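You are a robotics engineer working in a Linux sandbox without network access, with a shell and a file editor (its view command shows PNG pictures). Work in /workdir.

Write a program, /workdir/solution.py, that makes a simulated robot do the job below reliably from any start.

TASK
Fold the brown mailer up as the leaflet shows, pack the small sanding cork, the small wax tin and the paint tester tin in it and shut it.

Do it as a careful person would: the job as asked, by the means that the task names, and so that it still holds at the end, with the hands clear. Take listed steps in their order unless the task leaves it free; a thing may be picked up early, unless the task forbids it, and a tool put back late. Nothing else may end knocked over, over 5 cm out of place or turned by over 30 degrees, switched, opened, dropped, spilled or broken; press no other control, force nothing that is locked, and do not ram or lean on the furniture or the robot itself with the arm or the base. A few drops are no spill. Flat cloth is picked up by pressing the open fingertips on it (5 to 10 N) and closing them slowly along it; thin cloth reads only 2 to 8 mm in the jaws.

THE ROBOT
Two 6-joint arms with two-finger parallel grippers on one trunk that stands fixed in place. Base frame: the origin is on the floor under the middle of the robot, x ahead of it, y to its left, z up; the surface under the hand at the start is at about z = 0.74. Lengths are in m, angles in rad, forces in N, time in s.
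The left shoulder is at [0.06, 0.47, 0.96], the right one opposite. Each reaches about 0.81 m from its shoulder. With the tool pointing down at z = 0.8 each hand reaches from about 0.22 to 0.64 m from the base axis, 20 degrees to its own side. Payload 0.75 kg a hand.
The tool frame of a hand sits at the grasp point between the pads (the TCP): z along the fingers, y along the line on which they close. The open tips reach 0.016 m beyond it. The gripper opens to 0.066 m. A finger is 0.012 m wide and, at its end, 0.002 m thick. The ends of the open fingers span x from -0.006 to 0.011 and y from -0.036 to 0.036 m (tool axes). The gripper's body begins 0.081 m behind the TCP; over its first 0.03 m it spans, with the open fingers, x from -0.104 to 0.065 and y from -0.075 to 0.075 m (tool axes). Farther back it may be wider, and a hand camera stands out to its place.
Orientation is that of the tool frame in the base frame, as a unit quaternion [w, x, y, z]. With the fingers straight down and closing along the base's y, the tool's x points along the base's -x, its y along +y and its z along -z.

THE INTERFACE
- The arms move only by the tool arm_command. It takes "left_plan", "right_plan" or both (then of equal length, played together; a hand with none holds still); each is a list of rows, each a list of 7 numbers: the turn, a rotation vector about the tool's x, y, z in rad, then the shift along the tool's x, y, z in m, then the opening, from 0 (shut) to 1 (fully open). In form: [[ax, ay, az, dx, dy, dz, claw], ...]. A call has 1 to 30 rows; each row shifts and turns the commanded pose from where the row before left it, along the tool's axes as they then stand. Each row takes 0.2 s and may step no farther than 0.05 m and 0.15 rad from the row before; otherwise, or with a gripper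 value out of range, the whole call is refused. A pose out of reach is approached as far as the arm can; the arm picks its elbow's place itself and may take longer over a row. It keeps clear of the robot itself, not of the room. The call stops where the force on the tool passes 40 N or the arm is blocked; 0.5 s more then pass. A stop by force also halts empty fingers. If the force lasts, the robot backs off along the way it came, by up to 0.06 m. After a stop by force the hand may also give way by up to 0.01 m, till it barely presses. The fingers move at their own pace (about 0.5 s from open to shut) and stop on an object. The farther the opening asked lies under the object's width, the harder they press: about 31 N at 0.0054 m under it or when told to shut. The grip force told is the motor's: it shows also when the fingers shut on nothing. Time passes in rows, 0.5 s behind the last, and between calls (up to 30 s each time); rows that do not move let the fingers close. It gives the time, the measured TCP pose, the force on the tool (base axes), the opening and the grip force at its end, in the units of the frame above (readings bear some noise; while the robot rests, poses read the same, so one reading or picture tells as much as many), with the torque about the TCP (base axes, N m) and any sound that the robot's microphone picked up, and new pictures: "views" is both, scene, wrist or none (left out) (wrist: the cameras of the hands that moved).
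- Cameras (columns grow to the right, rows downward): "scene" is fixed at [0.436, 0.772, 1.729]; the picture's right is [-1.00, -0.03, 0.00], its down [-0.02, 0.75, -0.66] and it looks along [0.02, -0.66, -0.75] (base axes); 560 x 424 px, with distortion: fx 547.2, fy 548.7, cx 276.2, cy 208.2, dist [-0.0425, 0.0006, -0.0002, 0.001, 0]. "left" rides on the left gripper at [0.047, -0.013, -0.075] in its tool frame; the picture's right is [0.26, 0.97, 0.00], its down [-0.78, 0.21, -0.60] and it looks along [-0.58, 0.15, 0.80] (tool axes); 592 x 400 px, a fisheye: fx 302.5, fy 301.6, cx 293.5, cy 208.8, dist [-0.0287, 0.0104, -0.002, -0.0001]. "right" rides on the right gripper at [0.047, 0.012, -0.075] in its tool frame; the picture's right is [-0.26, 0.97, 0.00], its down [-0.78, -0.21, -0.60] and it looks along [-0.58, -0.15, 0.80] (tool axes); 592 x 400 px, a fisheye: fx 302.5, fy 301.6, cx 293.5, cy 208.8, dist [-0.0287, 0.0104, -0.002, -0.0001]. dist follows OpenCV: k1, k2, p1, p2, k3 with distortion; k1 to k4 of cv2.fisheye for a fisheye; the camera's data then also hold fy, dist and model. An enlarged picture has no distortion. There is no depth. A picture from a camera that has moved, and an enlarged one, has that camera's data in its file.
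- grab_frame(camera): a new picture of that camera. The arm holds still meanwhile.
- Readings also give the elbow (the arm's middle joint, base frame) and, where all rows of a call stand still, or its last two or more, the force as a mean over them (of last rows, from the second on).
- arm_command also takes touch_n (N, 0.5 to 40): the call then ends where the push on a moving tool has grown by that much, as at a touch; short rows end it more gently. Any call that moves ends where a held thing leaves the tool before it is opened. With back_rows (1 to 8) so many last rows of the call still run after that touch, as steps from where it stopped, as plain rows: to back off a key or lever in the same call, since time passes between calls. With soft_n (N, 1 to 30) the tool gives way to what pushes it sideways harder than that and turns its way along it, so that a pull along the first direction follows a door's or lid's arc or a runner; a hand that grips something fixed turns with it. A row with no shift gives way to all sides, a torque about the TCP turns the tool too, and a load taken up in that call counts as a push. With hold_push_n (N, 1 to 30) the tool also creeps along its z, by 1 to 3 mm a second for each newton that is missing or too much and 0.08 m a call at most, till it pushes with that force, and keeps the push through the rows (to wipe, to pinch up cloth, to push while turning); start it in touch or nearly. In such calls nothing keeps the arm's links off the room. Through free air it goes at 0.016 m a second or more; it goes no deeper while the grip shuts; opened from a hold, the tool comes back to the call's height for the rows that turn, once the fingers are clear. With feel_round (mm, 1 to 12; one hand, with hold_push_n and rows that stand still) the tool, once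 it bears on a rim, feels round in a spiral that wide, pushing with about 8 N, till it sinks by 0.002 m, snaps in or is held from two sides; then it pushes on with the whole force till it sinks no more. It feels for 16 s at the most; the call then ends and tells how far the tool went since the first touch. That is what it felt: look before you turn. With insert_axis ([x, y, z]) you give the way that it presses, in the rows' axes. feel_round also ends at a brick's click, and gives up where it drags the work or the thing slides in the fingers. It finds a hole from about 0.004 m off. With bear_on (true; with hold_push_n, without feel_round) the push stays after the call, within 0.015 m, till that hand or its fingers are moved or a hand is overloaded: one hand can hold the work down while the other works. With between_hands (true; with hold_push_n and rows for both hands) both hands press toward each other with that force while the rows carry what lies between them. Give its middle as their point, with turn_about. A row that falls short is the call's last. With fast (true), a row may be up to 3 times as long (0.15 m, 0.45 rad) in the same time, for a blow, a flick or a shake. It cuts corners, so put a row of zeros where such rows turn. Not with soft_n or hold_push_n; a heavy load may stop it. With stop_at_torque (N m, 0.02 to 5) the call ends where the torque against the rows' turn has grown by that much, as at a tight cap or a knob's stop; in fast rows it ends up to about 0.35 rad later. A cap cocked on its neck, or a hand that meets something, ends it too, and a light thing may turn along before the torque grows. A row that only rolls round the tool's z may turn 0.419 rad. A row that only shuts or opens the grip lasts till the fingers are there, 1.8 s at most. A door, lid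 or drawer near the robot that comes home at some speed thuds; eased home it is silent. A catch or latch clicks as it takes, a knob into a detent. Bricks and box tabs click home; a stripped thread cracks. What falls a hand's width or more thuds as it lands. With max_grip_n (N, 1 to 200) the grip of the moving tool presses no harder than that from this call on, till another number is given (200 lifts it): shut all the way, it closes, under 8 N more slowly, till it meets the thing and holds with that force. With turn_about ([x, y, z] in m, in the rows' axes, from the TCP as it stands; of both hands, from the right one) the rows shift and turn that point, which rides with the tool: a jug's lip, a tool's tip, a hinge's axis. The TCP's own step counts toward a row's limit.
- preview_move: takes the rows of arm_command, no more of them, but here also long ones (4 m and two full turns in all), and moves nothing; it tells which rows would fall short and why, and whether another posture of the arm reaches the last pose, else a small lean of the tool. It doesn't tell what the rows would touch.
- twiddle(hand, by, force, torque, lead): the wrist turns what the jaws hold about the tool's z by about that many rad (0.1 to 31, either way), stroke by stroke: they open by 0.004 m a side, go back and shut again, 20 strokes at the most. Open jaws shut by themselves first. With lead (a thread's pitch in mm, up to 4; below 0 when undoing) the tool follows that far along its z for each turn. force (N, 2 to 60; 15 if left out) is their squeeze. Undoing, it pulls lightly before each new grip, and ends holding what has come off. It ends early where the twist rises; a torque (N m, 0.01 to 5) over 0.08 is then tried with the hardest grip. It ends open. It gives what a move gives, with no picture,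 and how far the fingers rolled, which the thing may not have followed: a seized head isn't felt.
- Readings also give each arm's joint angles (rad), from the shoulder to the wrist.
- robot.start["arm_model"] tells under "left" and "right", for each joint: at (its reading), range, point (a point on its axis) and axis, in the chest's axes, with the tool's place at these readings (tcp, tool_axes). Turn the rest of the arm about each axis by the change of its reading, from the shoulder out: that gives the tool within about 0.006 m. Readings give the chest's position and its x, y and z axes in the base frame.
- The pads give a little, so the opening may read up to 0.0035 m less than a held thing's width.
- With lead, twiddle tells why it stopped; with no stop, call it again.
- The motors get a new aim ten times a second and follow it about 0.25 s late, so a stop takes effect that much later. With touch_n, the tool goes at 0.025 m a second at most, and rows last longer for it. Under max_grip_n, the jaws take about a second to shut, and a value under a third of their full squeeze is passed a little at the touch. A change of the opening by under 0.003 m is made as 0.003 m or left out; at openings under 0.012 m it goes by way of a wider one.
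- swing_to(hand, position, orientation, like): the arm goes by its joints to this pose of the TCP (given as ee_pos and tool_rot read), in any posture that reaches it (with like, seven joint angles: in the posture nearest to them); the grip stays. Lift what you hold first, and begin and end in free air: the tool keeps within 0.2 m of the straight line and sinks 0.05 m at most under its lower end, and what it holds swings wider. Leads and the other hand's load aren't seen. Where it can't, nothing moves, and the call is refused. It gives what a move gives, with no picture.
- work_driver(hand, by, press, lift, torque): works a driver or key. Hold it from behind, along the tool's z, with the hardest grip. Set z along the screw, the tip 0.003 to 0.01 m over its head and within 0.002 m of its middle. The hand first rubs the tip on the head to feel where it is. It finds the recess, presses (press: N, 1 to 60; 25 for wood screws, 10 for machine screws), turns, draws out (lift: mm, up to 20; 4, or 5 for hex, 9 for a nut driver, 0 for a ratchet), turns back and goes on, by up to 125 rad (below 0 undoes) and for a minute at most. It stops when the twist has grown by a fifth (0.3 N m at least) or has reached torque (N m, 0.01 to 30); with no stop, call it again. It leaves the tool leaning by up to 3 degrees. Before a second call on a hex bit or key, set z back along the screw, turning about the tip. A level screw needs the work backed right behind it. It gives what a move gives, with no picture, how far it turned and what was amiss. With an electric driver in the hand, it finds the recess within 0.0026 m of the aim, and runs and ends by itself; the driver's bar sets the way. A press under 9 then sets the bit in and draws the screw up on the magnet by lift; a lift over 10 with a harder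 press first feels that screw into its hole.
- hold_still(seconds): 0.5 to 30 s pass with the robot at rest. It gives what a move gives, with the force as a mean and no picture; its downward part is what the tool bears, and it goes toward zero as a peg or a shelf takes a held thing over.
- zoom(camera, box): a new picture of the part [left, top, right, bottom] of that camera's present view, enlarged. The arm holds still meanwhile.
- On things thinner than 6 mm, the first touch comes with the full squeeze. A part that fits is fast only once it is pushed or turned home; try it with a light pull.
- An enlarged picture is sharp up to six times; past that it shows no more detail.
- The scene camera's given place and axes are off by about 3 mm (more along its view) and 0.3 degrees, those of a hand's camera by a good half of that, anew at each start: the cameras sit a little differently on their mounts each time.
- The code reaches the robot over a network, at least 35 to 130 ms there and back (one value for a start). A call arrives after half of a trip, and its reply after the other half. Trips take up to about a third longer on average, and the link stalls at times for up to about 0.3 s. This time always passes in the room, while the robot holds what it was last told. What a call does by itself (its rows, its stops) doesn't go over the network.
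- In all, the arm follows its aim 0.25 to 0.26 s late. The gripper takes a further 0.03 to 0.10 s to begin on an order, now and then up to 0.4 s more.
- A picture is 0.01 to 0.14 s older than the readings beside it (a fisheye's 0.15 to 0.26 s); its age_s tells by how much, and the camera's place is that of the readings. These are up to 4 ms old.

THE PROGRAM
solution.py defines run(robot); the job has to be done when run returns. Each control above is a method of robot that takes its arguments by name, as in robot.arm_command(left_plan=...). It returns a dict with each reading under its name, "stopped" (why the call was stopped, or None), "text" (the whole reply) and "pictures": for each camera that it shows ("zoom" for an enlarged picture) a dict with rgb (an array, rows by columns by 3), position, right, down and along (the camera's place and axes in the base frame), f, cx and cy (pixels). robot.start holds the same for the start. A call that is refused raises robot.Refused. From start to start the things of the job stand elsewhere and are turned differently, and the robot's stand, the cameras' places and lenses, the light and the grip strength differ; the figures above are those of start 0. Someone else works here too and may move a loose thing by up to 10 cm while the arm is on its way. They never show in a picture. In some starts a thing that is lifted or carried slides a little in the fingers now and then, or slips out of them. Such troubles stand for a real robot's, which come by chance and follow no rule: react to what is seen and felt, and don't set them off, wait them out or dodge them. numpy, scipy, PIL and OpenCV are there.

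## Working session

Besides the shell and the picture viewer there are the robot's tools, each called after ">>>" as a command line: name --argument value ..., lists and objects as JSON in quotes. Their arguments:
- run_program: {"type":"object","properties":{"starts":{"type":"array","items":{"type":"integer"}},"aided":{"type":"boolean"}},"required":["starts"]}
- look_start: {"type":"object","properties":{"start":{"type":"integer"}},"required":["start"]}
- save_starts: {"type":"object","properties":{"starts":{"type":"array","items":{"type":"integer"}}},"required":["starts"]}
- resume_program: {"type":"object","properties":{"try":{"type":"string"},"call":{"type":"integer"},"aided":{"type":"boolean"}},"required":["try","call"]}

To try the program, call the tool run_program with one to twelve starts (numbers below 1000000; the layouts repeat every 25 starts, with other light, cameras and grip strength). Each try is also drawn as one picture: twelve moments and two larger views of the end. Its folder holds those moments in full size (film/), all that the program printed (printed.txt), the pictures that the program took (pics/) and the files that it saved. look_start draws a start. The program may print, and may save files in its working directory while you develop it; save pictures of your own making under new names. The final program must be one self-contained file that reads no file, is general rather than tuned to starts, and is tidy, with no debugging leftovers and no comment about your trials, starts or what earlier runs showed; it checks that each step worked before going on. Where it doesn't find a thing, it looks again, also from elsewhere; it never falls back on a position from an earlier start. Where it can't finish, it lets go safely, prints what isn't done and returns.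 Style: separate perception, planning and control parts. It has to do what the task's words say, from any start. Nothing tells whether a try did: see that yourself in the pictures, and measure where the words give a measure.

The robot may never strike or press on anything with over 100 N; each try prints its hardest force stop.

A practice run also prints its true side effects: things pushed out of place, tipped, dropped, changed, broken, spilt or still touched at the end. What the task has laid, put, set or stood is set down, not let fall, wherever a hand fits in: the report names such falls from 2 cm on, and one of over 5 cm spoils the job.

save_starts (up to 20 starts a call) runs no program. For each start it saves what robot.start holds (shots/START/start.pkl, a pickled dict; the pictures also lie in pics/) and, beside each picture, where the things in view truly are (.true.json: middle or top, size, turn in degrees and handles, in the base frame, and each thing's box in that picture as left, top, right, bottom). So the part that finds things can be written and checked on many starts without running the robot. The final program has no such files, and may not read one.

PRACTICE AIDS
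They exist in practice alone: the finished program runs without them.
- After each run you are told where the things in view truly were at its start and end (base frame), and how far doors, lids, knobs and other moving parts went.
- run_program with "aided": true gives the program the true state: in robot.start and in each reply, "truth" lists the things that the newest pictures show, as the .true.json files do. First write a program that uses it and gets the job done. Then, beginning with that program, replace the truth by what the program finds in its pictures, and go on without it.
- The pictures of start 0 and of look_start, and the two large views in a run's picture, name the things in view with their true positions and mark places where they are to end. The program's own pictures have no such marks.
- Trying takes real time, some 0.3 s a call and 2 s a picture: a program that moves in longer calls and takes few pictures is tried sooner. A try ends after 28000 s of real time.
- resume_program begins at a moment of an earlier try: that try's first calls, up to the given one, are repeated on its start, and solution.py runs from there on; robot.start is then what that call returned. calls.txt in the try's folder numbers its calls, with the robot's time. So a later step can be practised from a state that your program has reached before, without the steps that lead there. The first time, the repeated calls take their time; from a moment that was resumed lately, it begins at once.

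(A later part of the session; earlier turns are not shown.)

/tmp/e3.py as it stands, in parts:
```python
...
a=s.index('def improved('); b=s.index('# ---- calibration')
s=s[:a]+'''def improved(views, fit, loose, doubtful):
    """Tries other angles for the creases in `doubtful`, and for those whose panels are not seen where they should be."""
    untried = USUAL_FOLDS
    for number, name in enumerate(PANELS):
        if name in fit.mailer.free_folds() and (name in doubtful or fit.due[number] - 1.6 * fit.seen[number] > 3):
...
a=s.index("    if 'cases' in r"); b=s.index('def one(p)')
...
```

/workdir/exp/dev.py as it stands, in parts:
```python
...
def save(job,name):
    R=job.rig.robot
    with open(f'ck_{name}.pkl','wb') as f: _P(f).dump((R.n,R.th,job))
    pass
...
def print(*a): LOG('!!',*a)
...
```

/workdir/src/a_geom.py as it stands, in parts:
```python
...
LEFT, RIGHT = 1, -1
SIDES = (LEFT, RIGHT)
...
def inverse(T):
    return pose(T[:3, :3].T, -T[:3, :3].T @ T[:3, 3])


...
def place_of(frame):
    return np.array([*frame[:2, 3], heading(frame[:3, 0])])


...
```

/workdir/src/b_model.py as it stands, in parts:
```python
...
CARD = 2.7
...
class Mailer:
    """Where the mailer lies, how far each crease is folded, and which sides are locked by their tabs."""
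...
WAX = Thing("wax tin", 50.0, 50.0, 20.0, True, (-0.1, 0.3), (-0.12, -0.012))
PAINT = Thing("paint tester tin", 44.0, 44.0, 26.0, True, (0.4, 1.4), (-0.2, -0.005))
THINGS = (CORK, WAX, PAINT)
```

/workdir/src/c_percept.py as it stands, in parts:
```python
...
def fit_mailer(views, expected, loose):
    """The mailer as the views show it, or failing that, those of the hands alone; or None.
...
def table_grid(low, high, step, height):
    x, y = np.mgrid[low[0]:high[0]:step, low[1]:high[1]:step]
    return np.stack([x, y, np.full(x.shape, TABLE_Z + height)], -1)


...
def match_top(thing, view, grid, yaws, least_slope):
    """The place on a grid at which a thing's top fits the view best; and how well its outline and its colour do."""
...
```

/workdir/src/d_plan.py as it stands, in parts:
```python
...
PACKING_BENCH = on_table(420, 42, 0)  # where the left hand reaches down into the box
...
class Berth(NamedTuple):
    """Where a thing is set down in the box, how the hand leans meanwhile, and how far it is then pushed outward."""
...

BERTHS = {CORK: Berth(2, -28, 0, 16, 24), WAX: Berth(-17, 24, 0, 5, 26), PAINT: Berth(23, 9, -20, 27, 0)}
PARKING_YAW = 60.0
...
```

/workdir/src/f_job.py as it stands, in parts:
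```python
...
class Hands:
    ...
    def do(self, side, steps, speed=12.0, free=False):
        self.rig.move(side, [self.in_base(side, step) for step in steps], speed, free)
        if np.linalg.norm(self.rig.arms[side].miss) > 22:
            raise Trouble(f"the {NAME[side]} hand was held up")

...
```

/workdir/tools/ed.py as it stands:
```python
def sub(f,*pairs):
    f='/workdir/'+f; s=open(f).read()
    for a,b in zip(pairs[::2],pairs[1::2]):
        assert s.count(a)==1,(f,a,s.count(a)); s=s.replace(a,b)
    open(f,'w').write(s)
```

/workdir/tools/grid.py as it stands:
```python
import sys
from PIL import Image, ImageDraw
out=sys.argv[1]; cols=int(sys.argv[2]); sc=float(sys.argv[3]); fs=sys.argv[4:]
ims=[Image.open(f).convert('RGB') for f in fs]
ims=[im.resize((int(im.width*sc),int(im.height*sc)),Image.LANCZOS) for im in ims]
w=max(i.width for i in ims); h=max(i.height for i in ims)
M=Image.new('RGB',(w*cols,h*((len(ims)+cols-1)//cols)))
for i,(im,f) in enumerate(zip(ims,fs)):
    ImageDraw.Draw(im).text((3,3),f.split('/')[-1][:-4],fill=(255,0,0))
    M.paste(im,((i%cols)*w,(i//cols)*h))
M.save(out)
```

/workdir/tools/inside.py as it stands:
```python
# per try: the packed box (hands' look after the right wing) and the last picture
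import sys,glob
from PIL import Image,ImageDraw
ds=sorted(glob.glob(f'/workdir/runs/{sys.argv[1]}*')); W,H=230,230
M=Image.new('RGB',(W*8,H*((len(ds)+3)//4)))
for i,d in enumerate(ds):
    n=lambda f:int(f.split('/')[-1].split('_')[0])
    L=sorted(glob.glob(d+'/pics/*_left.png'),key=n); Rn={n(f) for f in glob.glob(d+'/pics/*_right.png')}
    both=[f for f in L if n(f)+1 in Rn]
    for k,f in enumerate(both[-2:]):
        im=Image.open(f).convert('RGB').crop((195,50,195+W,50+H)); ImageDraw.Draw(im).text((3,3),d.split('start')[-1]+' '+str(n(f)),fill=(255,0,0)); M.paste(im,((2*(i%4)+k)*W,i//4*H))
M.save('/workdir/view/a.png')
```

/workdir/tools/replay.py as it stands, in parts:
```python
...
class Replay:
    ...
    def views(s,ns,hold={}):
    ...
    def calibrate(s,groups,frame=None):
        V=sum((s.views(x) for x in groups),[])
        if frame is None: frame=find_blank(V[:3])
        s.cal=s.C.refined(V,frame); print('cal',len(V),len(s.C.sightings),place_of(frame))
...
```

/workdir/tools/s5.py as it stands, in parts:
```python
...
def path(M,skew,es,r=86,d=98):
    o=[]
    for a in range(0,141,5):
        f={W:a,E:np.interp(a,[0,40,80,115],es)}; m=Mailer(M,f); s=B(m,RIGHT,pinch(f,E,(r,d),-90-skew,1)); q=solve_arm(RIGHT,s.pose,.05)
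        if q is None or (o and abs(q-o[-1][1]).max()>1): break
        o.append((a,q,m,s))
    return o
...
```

View /workdir/view/a.png

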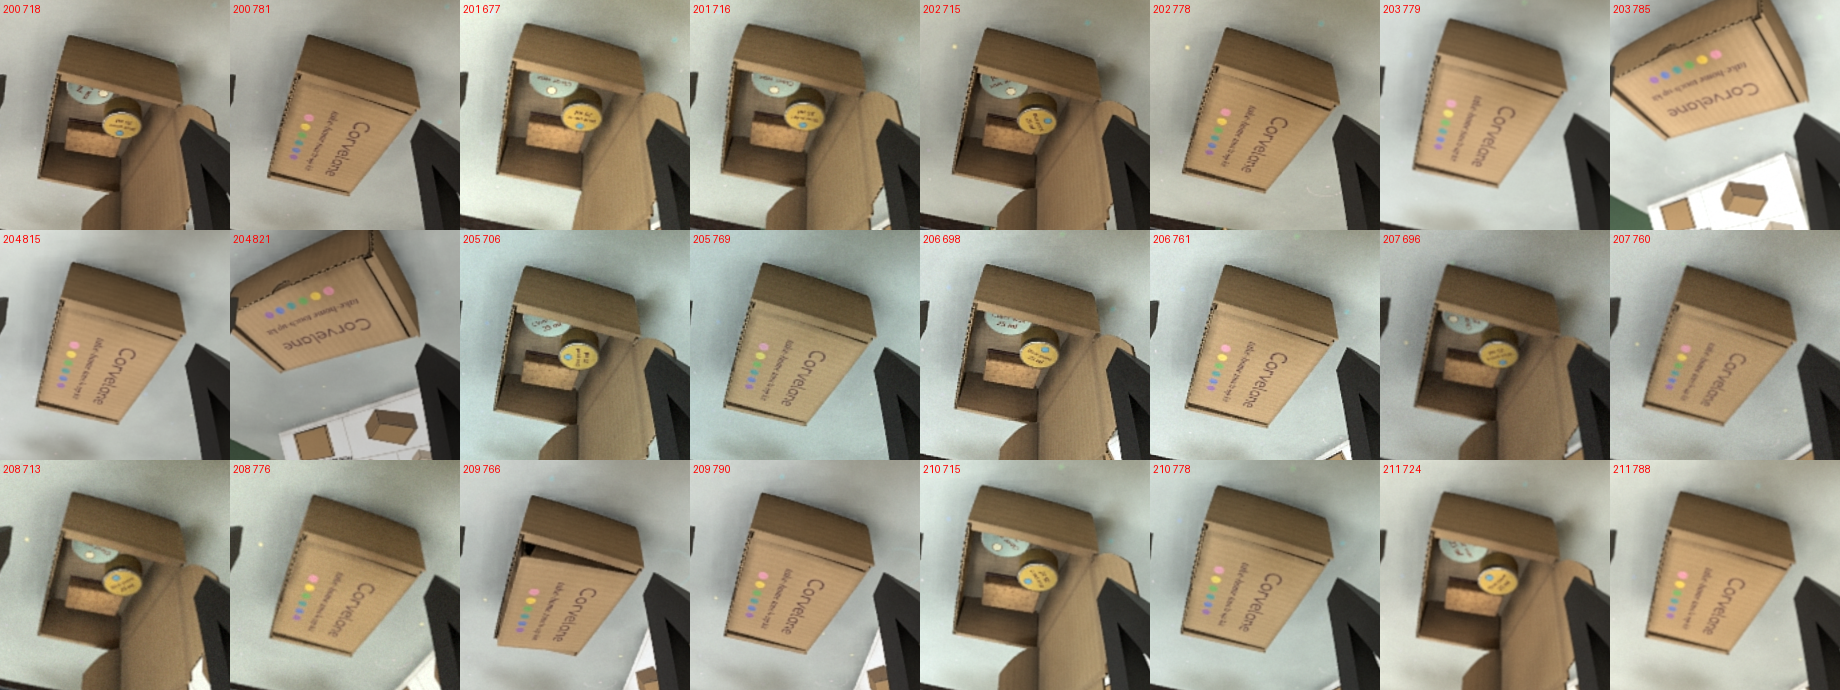

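```bash
cd /workdir; ls runs/071_start209/pics | grep png | tail -22 | tr '\n' ' '; python3 - <<'EOF'
import glob
from PIL import Image,ImageDraw
n=lambda f:int(f.split('/')[-1].split('_')[0])
S=lambda p:sorted(glob.glob(p),key=n)
fs=[S('runs/071_start203/pics/*_left.png')[-5],S('runs/071_start204/pics/*_left.png')[-5]]+S('runs/071_start209/pics/*_left.png')[-6:]+S('runs/071_start209/pics/*_zoom.png')[-5:]+S('runs/071_start209/pics/*_right.png')[-2:]
W=300;M=Image.new('RGB',(W*5,W*3))
for i,f in enumerate(fs):
    im=Image.open(f).convert('RGB'); x=im.width//2-150+20*('left' in f); im=im.crop((x,30,x+W,30+W)); ImageDraw.Draw(im).text((3,3),f[14:17]+' '+f.split('/')[-1],fill=(255,0,0)); M.paste(im,(i%5*W,i//5*W))
M.save('view/a.png')
EOF
```

```text
684_zoom.png 694_right.png 695_zoom.png 701_left.png 702_right.png 703_zoom.png 709_left.png 710_zoom.png 722_left.png 723_zoom.png 733_left.png 734_zoom.png 746_left.png 747_zoom.png 766_left.png 767_right.png 768_zoom.png 774_left.png 775_zoom.png 790_left.png 791_right.png 792_zoom.png 
```

View /workdir/view/a.png

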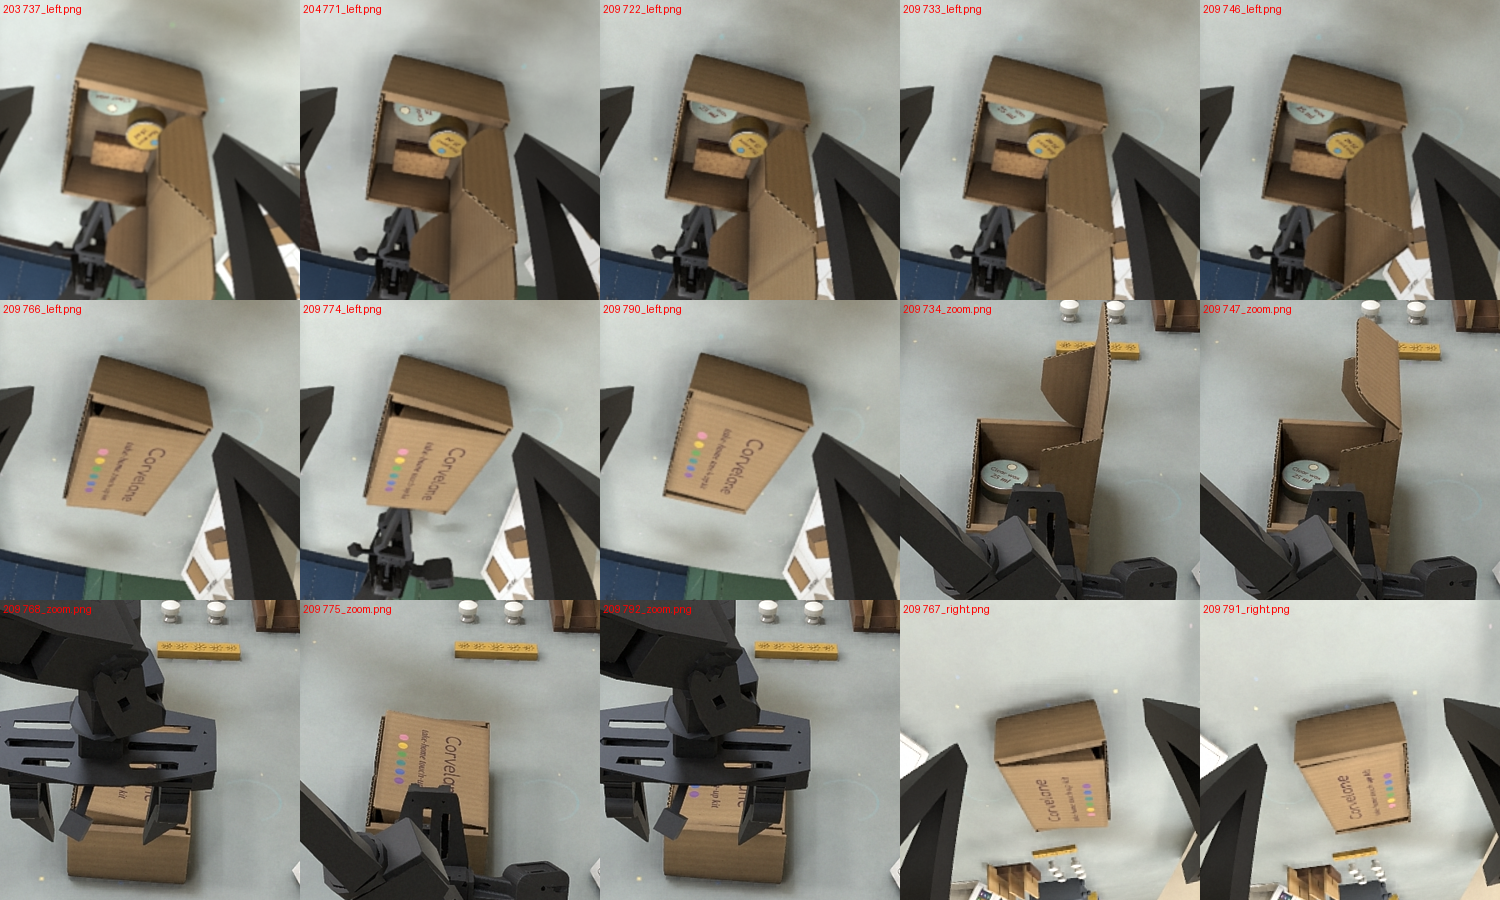

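>>> save_starts --starts '[200,202,203,204,205,206,207,208,209,210,211]'

```text
shots/200: start.pkl, pics/000_scene.true.json, pics/000_right.true.json, pics/000_left.true.json
shots/202: start.pkl, pics/000_scene.true.json, pics/000_right.true.json, pics/000_left.true.json
shots/203: start.pkl, pics/000_scene.true.json, pics/000_right.true.json, pics/000_left.true.json
shots/204: start.pkl, pics/000_scene.true.json, pics/000_right.true.json, pics/000_left.true.json
shots/205: start.pkl, pics/000_scene.true.json, pics/000_right.true.json, pics/000_left.true.json
shots/206: start.pkl, pics/000_scene.true.json, pics/000_right.true.json, pics/000_left.true.json
shots/207: start.pkl, pics/000_scene.true.json, pics/000_right.true.json, pics/000_left.true.json
shots/208: start.pkl, pics/000_scene.true.json, pics/000_right.true.json, pics/000_left.true.json
shots/209: start.pkl, pics/000_scene.true.json, pics/000_right.true.json, pics/000_left.true.json
shots/210: start.pkl, pics/000_scene.true.json, pics/000_right.true.json, pics/000_left.true.json
shots/211: start.pkl, pics/000_scene.true.json, pics/000_right.true.json, pics/000_left.true.json
```

```bash
cd /workdir; for d in runs/06[6-9]_* runs/070_*; do grep -h "in box \[" $d/log.txt 2>/dev/null | sed 's/.*seen \([a-z]*\).*in box/\1/' | awk '{gsub(/[\[\]]/," "); if (($3<100&&$3>-100)) printf "%s(%s,%s) ",$1,$2,$3}'; echo; done | grep .
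cat > tools/berths.py <<'EOF'
import sys; sys.path.insert(0,'/workdir/tools')
from replay import *
from multiprocessing import Pool
def calibrated(run):
    R=Replay(run); N=[(int(f.split('/')[-1].split('_')[0]),f.split('_')[-1]) for f in R.files]; N.sort()
    G=[]
    for n,k in N:
        if G and G[-1][-1][0]==n-1 and k!='left' and G[-1][-1][1]!='zoom': G[-1].append((n,k))
        else: G.append([(n,k)])
    R.groups=G; R.views([n for n,_ in G[0]]); tri=[i for i,x in enumerate(G) if len(x)==3]; c=0
    for a,b in zip(tri,tri[1:]):
        if c<2 and b-a>6 and all(len(x)==1 for x in G[a+1:b]) and G[b-1][0][1]=='right' and G[b-3][0][1]=='right':
            R.calibrate([[n for n,_ in x] for x in G[a:b]]); c+=1
    return R
def one(d):
    R=calibrated(d.split('/')[-1]); out=d[-3:]
    for x in [x for x in R.groups if len(x)==3][::-1][1:5]:
        V=R.views([n for n,_ in x]); m=fit_mailer(V,Mailer(PACKING_BENCH,{('wing',RIGHT):90},SIDES),['lid'])
        if m and m.folds['lid']<20:
            for t in THINGS:
                c=m.frame[:2,3]; p,o,f=match_top(t,V[t is WAX],table_grid(c-100,c+100,0.8,t.height+CARD),range(-20,21,4),0.05)
                out+=f' {t.name[:4]} {place_of(inverse(m.frame)@p)} {o:.2f}'
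            break
    return out
if __name__=='__main__':
    with Pool(2) as P: print(*P.map(one,sorted(glob.glob(f'/workdir/runs/{sys.argv[1]}*'))),sep='\n')
EOF
python3 tools/berths.py 071 | grep -v ^cal
```

```text
sanding(2.,-45.) wax(-19.,45.) paint(24.,7.) 
sanding(7.,-45.) wax(-21.,46.) paint(25.,7.) 
sanding(6.,-46.) wax(-19.,46.) paint(25.,8.) 
sanding(3.,-46.) wax(-22.,46.) paint(25.,8.) 
sanding(8.,-46.) wax(-20.,45.) paint(25.,8.) 
sanding(5.,-47.) wax(-20.,46.) paint(23.,8.) 
sanding(4.,-46.) wax(-16.,45.) paint(24.,7.) 
sanding(5.,-46.) wax(-21.,45.) paint(24.,7.) 
sanding(7.,-46.) wax(-18.,45.) paint(23.,7.) 
sanding(6.,-46.) wax(-19.,47.) paint(26.,7.) 
sanding(6.,-46.) wax(-17.,45.) paint(26.,8.) 
sanding(5.,-46.) wax(-17.,46.) paint(25.,8.) 
sanding(5.,-46.) wax(-21.,46.) paint(25.,10.) 
sanding(6.,-46.) wax(-22.,46.) paint(25.,7.) 
sanding(6.,-47.) wax(-23.,46.) paint(25.,8.) 
sanding(3.,-46.) wax(-24.,46.) paint(22.,8.) 
sanding(4.,-46.) wax(-22.,46.) paint(25.,9.) 
sanding(4.,-46.) wax(-19.,45.) paint(22.,8.) 
sanding(7.,-46.) wax(-20.,47.) paint(25.,9.) 
sanding(5.,-46.) wax(-20.,46.) paint(24.,9.) 
sanding(5.,-46.) wax(-19.,46.) paint(26.,8.) 
sanding(6.,-46.) wax(-20.,46.) paint(23.,8.) 
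sanding(3.,-45.) wax(-21.,45.) paint(24.,8.) 
sanding(6.,-46.) wax(-20.,45.) paint(24.,8.) 
paint(25.,8.) 
200 sand [  2.7 -44.    4.5] 0.75 wax  [-20.4  46.2   0.5] 0.92 pain [24.7  9.8  0.5] 0.88
201 sand [  5.3 -44.    3.6] 0.73 wax  [-14.9  44.9  -0.4] 0.91 pain [23.3  9.4 -0.4] 0.85
202 sand [  6.2 -44.6   5.8] 0.68 wax  [-23.9  45.7   1.8] 0.92 pain [23.8  8.   1.8] 0.84
203 sand [  6.4 -45.6   4.1] 0.72 wax  [-20.   46.4   0.1] 0.93 pain [24.8  8.8  0.1] 0.88
204 sand [  2.8 -44.8   3.5] 0.76 wax  [-18.8  45.   -0.5] 0.91 pain [22.5 10.2 -0.5] 0.91
205 sand [  3.1 -44.    5. ] 0.74 wax  [-20.8  45.3   1. ] 0.93 pain [23.8 10.8  1. ] 0.90
206 sand [  4.7 -44.7   4.9] 0.73 wax  [-19.1  46.1   0.9] 0.93 pain [24.6 10.   0.9] 0.89
207 sand [  4.3 -44.7   5.4] 0.72 wax  [-22.7  45.1   1.4] 0.94 pain [23.   9.4  1.4] 0.88
208 sand [  3.  -45.5   5.8] 0.74 wax  [-18.2  45.1   1.8] 0.91 pain [22.9  9.5  1.8] 0.87
209 sand [  5.1 -44.8   4.3] 0.72 wax  [-24.3  45.5   0.3] 0.92 pain [23.9  9.7  0.3] 0.89
210 sand [  4.6 -44.8   3.8] 0.73 wax  [-19.   45.7  -0.2] 0.92 pain [24.8  9.5 -0.2] 0.89
211 sand [  5.  -45.7   3.2] 0.73 wax  [-23.4  44.3  -0.8] 0.92 pain [21.7 10.1 -0.8] 0.90
```

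```bash
cd /workdir; python3 - <<'EOF'
import sys; sys.path.insert(0,'tools')
from ed import sub
sub('src/d_plan.py','WAX: Berth(-17, 24, 0, 5, 26), PAINT: Berth(23, 9, -20, 27, 0)','WAX: Berth(-14, 24, 0, 5, 26), PAINT: Berth(23, 8, -20, 27, 0)')
EOF
cat runs/071_start202/printed.txt; ls runs/071_start202/pics | grep png | awk -F_ '$1>300 && $1<450' | tr '\n' ' '; F=$(ls runs/071_start202/pics/*_right.png | awk -F'[/_]' '$5>320 && $5<440'); python3 tools/grid.py view/a.png 4 0.7 $F
```

```text
While trying to fold the right back ear: the right hand was held up.
The mailer is folded, packed and shut.
301_left.png 302_right.png 303_zoom.png 309_right.png 310_zoom.png 322_right.png 323_zoom.png 334_right.png 335_zoom.png 341_left.png 342_right.png 343_zoom.png 355_left.png 356_right.png 357_zoom.png 363_right.png 364_zoom.png 376_right.png 377_zoom.png 389_right.png 390_zoom.png 400_right.png 401_zoom.png 412_right.png 413_zoom.png 419_left.png 420_right.png 421_zoom.png 427_left.png 428_zoom.png 440_left.png 441_zoom.png 
```

View /workdir/view/a.png

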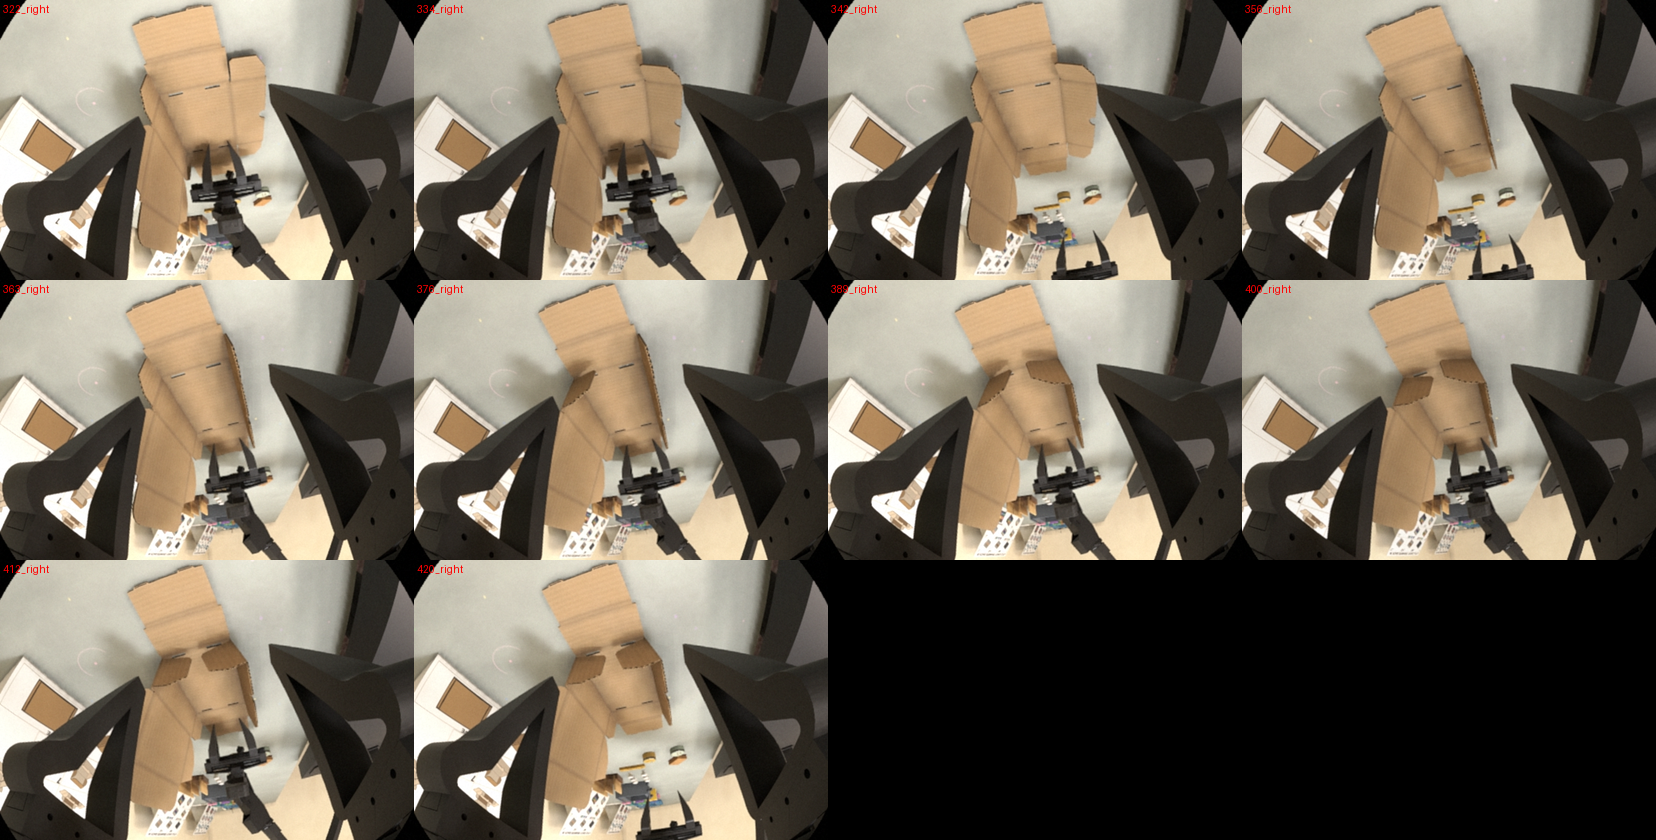

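```bash
cd /workdir; ls runs/071_start202/pics | grep png | awk -F_ '$1>200 && $1<300' | tr '\n' ' '; F=$(ls runs/071_start202/pics/*_right.png runs/071_start202/pics/*_zoom.png| awk -F'[/_]' '$5>215 && $5<270'); python3 tools/grid.py view/a.png 4 0.7 $F; sed -n 200,235p runs/071_start202/calls.txt | tr '\n' ';'
```

```text
203_left.png 206_left.png 210_right.png 215_right.png 220_right.png 223_right.png 226_right.png 231_left.png 232_right.png 233_zoom.png 239_right.png 240_zoom.png 255_left.png 256_right.png 258_zoom.png 264_right.png 265_zoom.png 276_right.png 277_zoom.png 284_left.png 285_right.png 286_zoom.png 200 334.0 s zoom;201 337.4 s arm_command;202 339.0 s arm_command;203 340.2 s arm_command;204 341.0 s arm_command;205 342.1 s hold_still;206 342.2 s grab_frame;207 342.3 s zoom;208 345.9 s arm_command;209 347.6 s arm_command;210 348.8 s arm_command;211 349.6 s arm_command;212 351.3 s arm_command;213 352.7 s arm_command;214 353.7 s arm_command;215 355.0 s arm_command;216 356.5 s arm_command;217 357.9 s arm_command;218 361.1 s arm_command;219 364.7 s arm_command;220 365.8 s hold_still;221 365.9 s grab_frame;222 365.9 s grab_frame;223 366.0 s zoom;224 376.5 s arm_command;225 378.1 s arm_command;226 379.3 s arm_command;227 380.1 s arm_command;228 381.1 s hold_still;229 381.2 s grab_frame;230 381.3 s zoom;231 385.7 s arm_command;232 387.3 s arm_command;233 391.9 s arm_command;234 396.1 s arm_command;235 398.9 s arm_command;
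```

View /workdir/view/a.png

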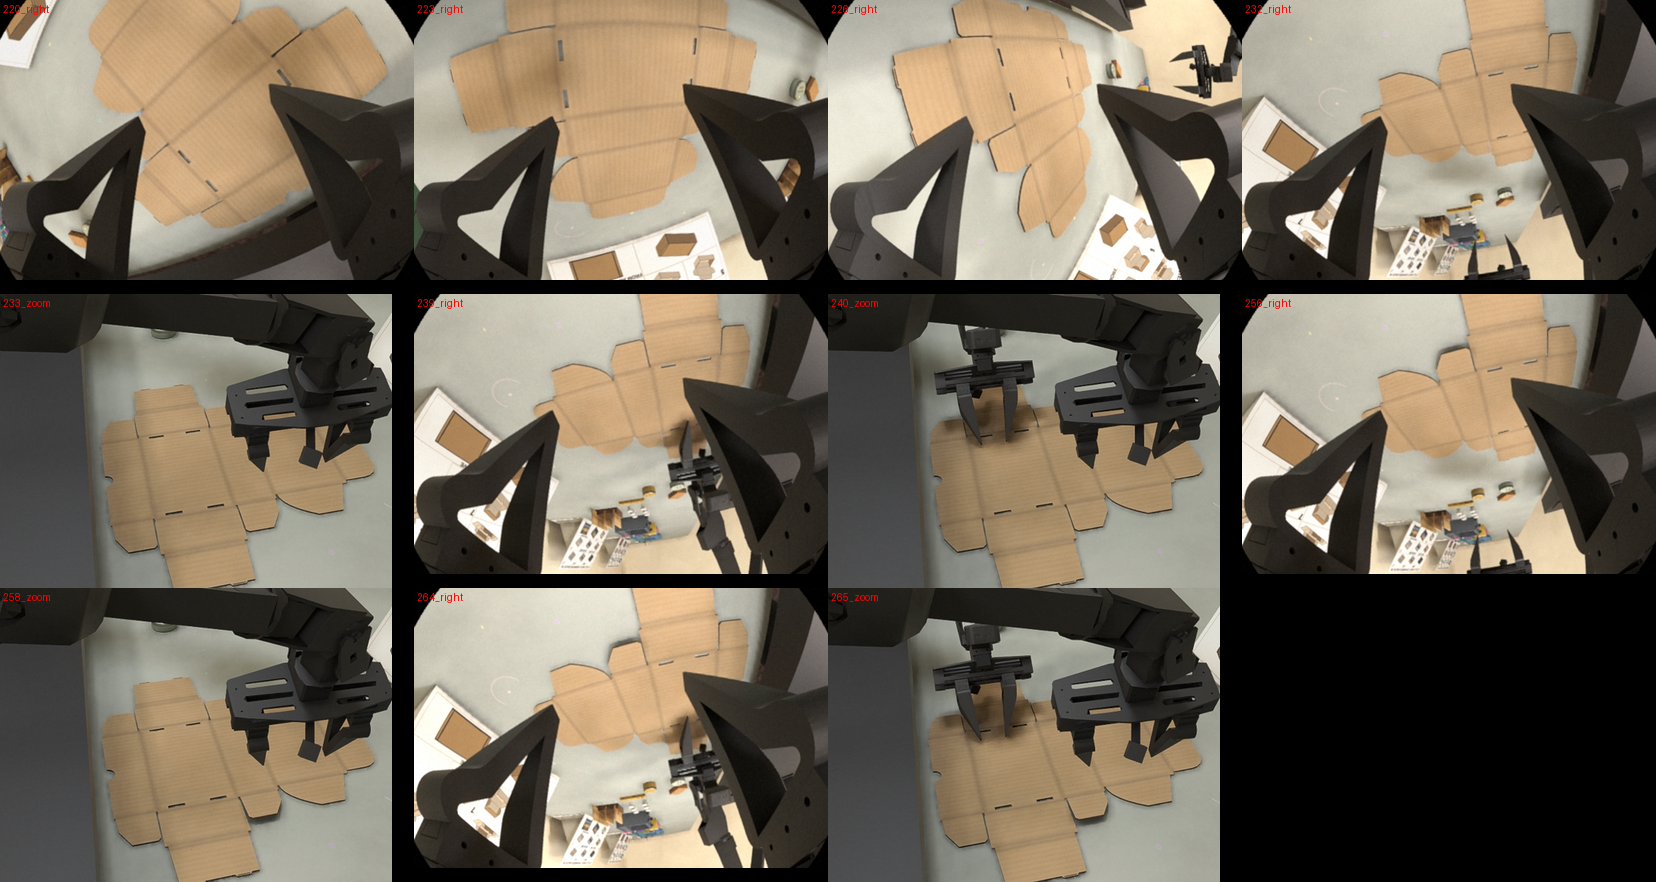

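```bash
cd /workdir; python3 - <<'EOF'
import sys; sys.path.insert(0,'tools')
from ed import sub
sub('src/f_job.py','hand was held up"','hand ended far from its aim"')
EOF
sed -i 's/j\.run()/[s() for s in j.stages().values()]/' tools/dry.py; cat src/*.py > solution.py; rm -rf old/src_072; cp -r src old/src_072; python3 -c "import solution"; (timeout 500 python3 tools/dry.py 2>&1 | tail -8 | cut -c1-200)
```

```text
(no output)
```

```bash
cd /workdir; cat tools/dry.py | cut -c1-220
```

```text
# kinematic dry run of the whole job: python3 tools/dry.py [full] starts...
import os; os.environ['OMP_NUM_THREADS']='1'; os.environ['OPENBLAS_NUM_THREADS']='1'
import sys,pickle,json,time,traceback
exec(open('/workdir/tools/clear.py').read())
THN={CORK:'small sanding cork',WAX:'small wax tin',PAINT:'paint tester tin'}
def truth(n):
    T={}
    for c in ('left','right','scene'):
        for t in json.load(open(f'/workdir/shots/{n}/pics/000_{c}.true.json'))['things']: T[t['name']]=t
    t=T['brown mailer']; M=on_table(t['centre'][0]*1000,t['centre'][1]*1000,t['yaw']+90)
    P={k:on_table(T[v]['centre'][0]*1000,T[v]['centre'][1]*1000,T[v]['yaw']-90) if v in T else on_table(450,150,0) for k,v in THN.items()}
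    return M,P
class Stop(Exception): pass
class Fake:
    Refused=ValueError
    def __init__(s,n): s.start=pickle.load(open(f'/workdir/shots/{n}/start.pkl','rb'))
class Calibrator:
    def __init__(s,c): s.c=c
    def refined(s,v,f): S['cal'].append(len(v)); return s.c
def _play(self,paths,free,carrying):
    j=S['job']; who=[f.name for f in traceback.extract_stack() if f.filename=='<string>' and f.name not in('<lambda>','achieve','fold','run','do','move','follow')]
    S['t']+=.5+.2*len(list(paths.values())[0])
    for side,steps in paths.items():
        a=self.arms[side]
        for st in steps:
            q0=a.q; a.command_for(st); a.q=a.servo.aim; a.width=st.opening
            if a.q[4]<.22 or abs(a.q-q0).max()>.45 or solve_arm(side,st.pose,.04) is None: S['warn'].add(f"{'/'.join(who[-3:])}:{'LR'[side<0]}"+(' q5' if a.q[4]<.22 else ' jump' if abs(a.q-q0).max()>.45 else ' limit'))
            for th,p in S['P'].items():
                if st.opening<th.width and th not in S['held'] and np.linalg.norm(apply(st.pose,TIP)-p[:3,3])<14: S['held'][th]=(side,inverse(st.pose)@p)
                if S['held'].get(th,(0,))[0]==side:
                    if st.opening>th.width: del S['held'][th]; S['log'].append(f"{th.name[0]}{'LR'[side<0]}{np.degrees(np.arccos(-st.pose[2,2])):.0f}>{p[:2,3].round().astype(int)}")
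                    else: S['P'][th]=st.pose@S['held'][th][1]; a.width=th.width
        if S['full'] and j.mailer: S['frames'].append(('/'.join(who[-3:]),j.mailer,side,steps,self.arms[-side].goal,dict(S['P'])))
    if who[-1]=='drag': S['log'].append(f'drag{len(paths)}')
    if 'roll_side' in who[-2:]: self.clicks+=.3
Rig._play=_play; Rig.wait=lambda s,t:S.__setitem__('t',S['t']+t+.5); Rig.hand_view=Rig.scene_view=lambda *a:S.__setitem__('pics',S['pics']+1)
find_blank=lambda v:S['M']; fit_mailer=lambda v,m,l:m; find_thing=lambda t,*a:(S['P'][t],True)
bare_spots=lambda v,spots:[s for s in spots if all(np.linalg.norm(s[:3,3]-p[:3,3])>75 for p in S['P'].values())]
def dry(n,full):
    global S
    M,P=truth(n); S=dict(M=M,P=P,held={},t=0,pics=0,log=[],warn=set(),cal=[],full=full,frames=[]); t0=time.time()
    j=S['job']=Job(Fake(n))
    if not full:
        def stop(*a): raise Stop
        j.stand_wall_up=stop
    try: [s() for s in j.stages().values()]
    except Stop: pass
    except (Unfinished,Trouble) as e: print('FAIL',repr(e))
    print(n,'t%d'%S['t'],'pics',S['pics'],'cpu%d'%(time.time()-t0),S['cal'],*S['log'],*sorted(S['warn']),flush=True)
    return S
if __name__=='__main__':
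    for n in sys.argv[1:]:
        if n!='full': dry(int(n),'full' in sys.argv)
```

```bash
cd /workdir; timeout 500 python3 tools/dry.py full 12 19 2>&1 | tail -8 | cut -c1-300
```

```text
12 t964 pics 156 cpu4 [13, 13] sL0>[330 400] pL0>[330 500] wL0>[430 400] drag2 sL16>[427   5] wL5>[411  57] pL27>[448  41] fold_ears/fold_flaps/turn_flap:L jump fold_ears/fold_flaps/turn_flap:R jump fold_walls/stand_wall_up/raise_wall:R jump
19 t961 pics 156 cpu4 [13, 13] sL0>[330 425] pL0>[330 525] wL0>[430 400] drag2 sL16>[427   5] wL5>[411  57] pL27>[448  41] fold_ears/fold_flaps/turn_flap:L jump fold_ears/fold_flaps/turn_flap:R jump fold_walls/stand_wall_up/raise_wall:R jump
```

>>> run_program --starts '[212,213,214,215,216,217,218,219,220,221,222,223]'

```text
start 212: the program ran to its end; ended at 1248 s after 698 calls; force stops 0; side effects: none; picture: runs/074_start212/film.png
truly, at the start (base frame, m): brown mailer middle [0.306, -0.081, 0.741], turned -89.0 degrees; small sanding cork middle [0.571, 0.225, 0.749], turned 0.0 degrees; brown mailer inside top [0.31, -0.08, 0.743], turned -89.0 degrees; small wax tin middle [0.425, 0.131, 0.75], turned -33.0 degrees; paint tester tin middle [0.31, 0.177, 0.753], turned 143.0 degrees; brown mailer left inner wall middle [0.302, 0.101, 0.741], turned to 0.0 degrees (shut 90.0, open 0.0); brown mailer left wall top middle [0.303, 0.069, 0.741], turned to 0.0 degrees (shut 90.0, open 0.0); brown mailer left back ear middle [0.385, 0.03, 0.741], turned to 0.0 degrees (shut 90.0, open 0.0); brown mailer left outer wall middle [0.304, 0.037, 0.741], turned to -0.0 degrees (shut 90.0, open 0.0); brown mailer back wall middle [0.389, -0.079, 0.741], turned to -0.0 degrees (shut 90.0, open 0.0); brown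 mailer left lid wing middle [0.469, 0.021, 0.741], turned to 0.0 degrees (shut 90.0, open 0.0); brown mailer right back ear middle [0.39, -0.187, 0.741], turned to 0.0 degrees (shut 90.0, open 0.0); brown mailer right outer wall middle [0.309, -0.198, 0.741], turned to -0.0 degrees (shut 90.0, open 0.0); brown mailer front wall middle [0.223, -0.082, 0.741], turned to 0.0 degrees (shut 90.0, open 0.0); brown mailer left front ear middle [0.222, 0.026, 0.741], turned to -0.0 degrees (shut 90.0, open 0.0); brown mailer right wall top middle [0.309, -0.23, 0.741], turned to 0.0 degrees (shut 90.0, open 0.0)
truly, at the end (base frame, m): brown mailer middle [0.421, 0.043, 0.741], turned -92.0 degrees; brown mailer left wall top middle [0.424, 0.129, 0.8], turned to 82.5 degrees (shut 90.0, open 0.0); brown mailer left outer wall middle [0.424, 0.132, 0.771], turned to 89.6 degrees (shut 90.0, open 0.0); brown mailer left lid wing middle [0.425, 0.119, 0.776], turned to 94.2 degrees (shut 90.0, open 0.0); brown mailer left inner wall middle [0.424, 0.125, 0.772], turned to 96.8 degrees (shut 90.0, open 0.0); brown mailer lid middle [0.422, 0.043, 0.797], turned to 91.5 degrees (shut 90.0, open 0.0); brown mailer right wall top middle [0.418, -0.042, 0.8], turned to 88.8 degrees (shut 90.0, open 0.0); brown mailer front wall middle [0.367, 0.045, 0.77], turned to 89.4 degrees (shut 90.0, open 0.0); brown mailer tuck flap middle [0.37, 0.045, 0.769], turned to 88.1 degrees (shut 90.0, open 0.0); brown mailer right outer wall middle [0.418, -0.045, 0.771], turned to 89.5 degrees (shut 90.0, open 0.0); brown mailer right inner wall middle [0.418, -0.038, 0.771], turned to 90.5 degrees (shut 90.0, open 0.0); brown mailer right lid wing middle [0.419, -0.032, 0.776], turned to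 94.2 degrees (shut 90.0, open 0.0); brown mailer back wall middle [0.475, 0.042, 0.771], turned to 91.0 degrees (shut 90.0, open 0.0); gilt ornament middle [0.505, 0.505, 0.746], turned 0.0 degrees; leaflet middle [0.738, 0.079, 0.873], turned -97.0 degrees; white china knob middle [0.472, 0.589, 0.752], turned -90.0 degrees
truly, parts that move: brown mailer left inner wall turns from 90 (shut) to 0 (open) degrees: 0 at the start, 0 to 107.5 on the way, 96.8 at the end; brown mailer left wall top turns from 90 (shut) to 0 (open) degrees: 0 at the start, 0 to 96.2 on the way, 82.5 at the end; brown mailer left back ear turns from 90 (shut) to 0 (open) degrees: 0 at the start, -1.5 to 168.9 on the way, 89.5 at the end; brown mailer left outer wall turns from 90 (shut) to 0 (open) degrees: -0 at the start, -0.2 to 90.6 on the way, 89.6 at the end; brown mailer back wall turns from 90 (shut) to 0 (open) degrees: -0 at the start, -0 to 141.1 on the way, 91 at the end; brown mailer left lid wing turns from 90 (shut) to 0 (open) degrees: 0 at the start, 0 to 172 on the way, 94.2 at the end; brown mailer right back ear turns from 90 (shut) to 0 (open) degrees: 0 at the start, -14.8 to 170.1 on the way, 90 at the end; brown mailer right outer wall turns from 90 (shut) to 0 (open) degrees: -0 at the start, -0.1 to 90.5 on the way, 89.5 at the end
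The mailer is folded, packed and shut.

start 213: the program ran to its end; ended at 1306 s after 734 calls; force stops 0; side effects: none; picture: runs/074_start213/film.png
truly, at the start (base frame, m): brown mailer middle [0.339, -0.198, 0.741], turned -111.0 degrees; small sanding cork middle [0.589, -0.053, 0.749], turned 103.0 degrees; brown mailer inside top [0.343, -0.2, 0.743], turned -111.0 degrees; small wax tin middle [0.517, 0.192, 0.75], turned 44.0 degrees; paint tester tin middle [0.311, 0.108, 0.753], turned 125.0 degrees; brown mailer back wall middle [0.417, -0.228, 0.741], turned to -0.0 degrees (shut 90.0, open 0.0); brown mailer right back ear middle [0.376, -0.329, 0.741], turned to 0.0 degrees (shut 90.0, open 0.0); brown mailer lid middle [0.493, -0.257, 0.741], turned to -0.0 degrees (shut 90.0, open 0.0); brown mailer right lid wing middle [0.458, -0.349, 0.741], turned to 0.0 degrees (shut 90.0, open 0.0); brown mailer right outer wall middle [0.297, -0.308, 0.741], turned to -0.0 degrees (shut 90.0, open 0.0); brown mailer left inner wall middle [0.404, -0.029, 0.741], turned to 0.0 degrees (shut 90.0, open 0.0); brown mailer left back ear middle [0.454, -0.126, 0.741], turned to 0.0 degrees (shut 90.0, open 0.0); brown mailer right wall top middle [0.285, -0.338, 0.741], turned to 0.0 degrees (shut 90.0, open 0.0); brown mailer left lid wing middle [0.529, -0.166, 0.741], turned to 0.0 degrees (shut 90.0, open 0.0); brown mailer front wall middle [0.262, -0.168, 0.741], turned to 0.0 degrees (shut 90.0, open 0.0); brown mailer left wall top middle [0.393, -0.058, 0.741], turned to 0.0 degrees (shut 90.0, open 0.0)
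truly, at the end (base frame, m): brown mailer middle [0.419, 0.032, 0.741], turned -92.0 degrees; brown mailer left wall top middle [0.422, 0.117, 0.8], turned to 84.5 degrees (shut 90.0, open 0.0); brown mailer left front ear middle [0.392, 0.118, 0.769], turned to 89.5 degrees (shut 90.0, open 0.0); brown mailer left outer wall middle [0.422, 0.12, 0.771], turned to 89.5 degrees (shut 90.0, open 0.0); brown mailer left lid wing middle [0.423, 0.108, 0.776], turned to 93.1 degrees (shut 90.0, open 0.0); brown mailer left inner wall middle [0.422, 0.113, 0.772], turned to 94.7 degrees (shut 90.0, open 0.0); brown mailer right wall top middle [0.415, -0.053, 0.8], turned to 84.7 degrees (shut 90.0, open 0.0); brown mailer right outer wall middle [0.415, -0.056, 0.771], turned to 89.5 degrees (shut 90.0, open 0.0); brown mailer lid middle [0.419, 0.032, 0.797], turned to 91.5 degrees (shut 90.0, open 0.0); brown mailer right inner wall middle [0.415, -0.049, 0.772], turned to 94.5 degrees (shut 90.0, open 0.0); brown mailer right lid wing middle [0.416, -0.044, 0.776], turned to 92.0 degrees (shut 90.0, open 0.0); brown mailer front wall middle [0.364, 0.034, 0.77], turned to 89.4 degrees (shut 90.0, open 0.0); brown mailer tuck flap middle [0.367, 0.034, 0.769], turned to 88.1 degrees (shut 90.0, open 0.0); brown mailer back wall middle [0.472, 0.03, 0.771], turned to 91.0 degrees (shut 90.0, open 0.0); gilt ornament middle [0.555, 0.405, 0.746], turned 0.0 degrees; white china knob middle [0.522, 0.489, 0.752], turned -90.0 degrees
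truly, parts that move: brown mailer back wall turns from 90 (shut) to 0 (open) degrees: -0 at the start, -0 to 141.3 on the way, 91 at the end; brown mailer right back ear turns from 90 (shut) to 0 (open) degrees: 0 at the start, -15.3 to 170.5 on the way, 89.5 at the end; brown mailer lid turns from 90 (shut) to 0 (open) degrees: -0 at the start, -2.2 to 91.5 on the way, 91.5 at the end; brown mailer right lid wing turns from 90 (shut) to 0 (open) degrees: 0 at the start, -0.8 to 170.1 on the way, 92 at the end; brown mailer right outer wall turns from 90 (shut) to 0 (open) degrees: -0 at the start, -0.1 to 90.5 on the way, 89.5 at the end; brown mailer left inner wall turns from 90 (shut) to 0 (open) degrees: 0 at the start, -0.1 to 105.7 on the way, 94.7 at the end; brown mailer left back ear turns from 90 (shut) to 0 (open) degrees: 0 at the start, -1 to 170.5 on the way, 89.5 at the end; brown mailer right wall top turns from 90 (shut) to 0 (open) degrees: 0 at the start, 0 to 99.1 on the way, 84.7 at the end
The mailer is folded, packed and shut.

start 214: the program ran to its end; ended at 1095 s after 660 calls; force stops 0; side effects: wm cork is still touched; picture: runs/074_start214/film.png
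truly, at the start (base frame, m): brown mailer middle [0.382, -0.235, 0.741], turned -105.0 degrees; small sanding cork middle [0.576, -0.106, 0.749], turned 88.0 degrees; brown mailer inside top [0.386, -0.236, 0.743], turned -105.0 degrees; small wax tin middle [0.484, 0.21, 0.75], turned 5.0 degrees; paint tester tin middle [0.519, 0.034, 0.753], turned -17.0 degrees; brown mailer left inner wall middle [0.43, -0.06, 0.741], turned to 0.0 degrees (shut 90.0, open 0.0); brown mailer front wall middle [0.302, -0.213, 0.741], turned to 0.0 degrees (shut 90.0, open 0.0); brown mailer left wall top middle [0.422, -0.09, 0.741], turned to 0.0 degrees (shut 90.0, open 0.0); brown mailer left front ear middle [0.332, -0.108, 0.741], turned to -0.0 degrees (shut 90.0, open 0.0); brown mailer right front ear middle [0.275, -0.318, 0.741], turned to -0.0 degrees (shut 90.0, open 0.0); brown mailer right outer wall middle [0.351, -0.348, 0.741], turned to -0.0 degrees (shut 90.0, open 0.0); brown mailer left outer wall middle [0.413, -0.121, 0.741], turned to -0.0 degrees (shut 90.0, open 0.0); brown mailer back wall middle [0.462, -0.257, 0.741], turned to -0.0 degrees (shut 90.0, open 0.0); brown mailer right wall top middle [0.342, -0.379, 0.741], turned to 0.0 degrees (shut 90.0, open 0.0); brown mailer right back ear middle [0.432, -0.361, 0.741], turned to 0.0 degrees (shut 90.0, open 0.0); brown mailer left back ear middle [0.489, -0.152, 0.741], turned to 0.0 degrees (shut 90.0, open 0.0)
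truly, at the end (base frame, m): brown mailer middle [0.424, 0.037, 0.741], turned -91.0 degrees; small sanding cork middle [0.298, 0.375, 0.932], turned 135.0 degrees; brown mailer inside top [0.428, 0.036, 0.743], turned -91.0 degrees; small wax tin middle [0.33, 0.399, 0.75], turned 20.0 degrees; paint tester tin middle [0.331, 0.502, 0.753], turned -1.0 degrees; brown mailer left lid wing middle [0.482, 0.134, 0.853], turned to 0.1 degrees (shut 90.0, open 0.0); brown mailer left wall top middle [0.426, 0.122, 0.8], turned to 81.9 degrees (shut 90.0, open 0.0); brown mailer left front ear middle [0.395, 0.122, 0.769], turned to 89.5 degrees (shut 90.0, open 0.0); brown mailer left outer wall middle [0.426, 0.125, 0.771], turned to 89.6 degrees (shut 90.0, open 0.0); brown mailer left inner wall middle [0.426, 0.118, 0.772], turned to 97.3 degrees (shut 90.0, open 0.0); brown mailer left back ear middle [0.457, 0.121, 0.769], turned to 89.5 degrees (shut 90.0, open 0.0); white china knob middle [0.572, 0.439, 0.752], turned -90.0 degrees; brown mailer right lid wing middle [0.478, -0.063, 0.853], turned to 0.2 degrees (shut 90.0, open 0.0); gilt ornament middle [0.605, 0.355, 0.746], turned 0.0 degrees; brown mailer tuck flap middle [0.481, 0.035, 0.93], turned to 0.0 degrees (shut 90.0, open 0.0); brown mailer right wall top middle [0.423, -0.049, 0.8], turned to 81.3 degrees (shut 90.0, open 0.0)
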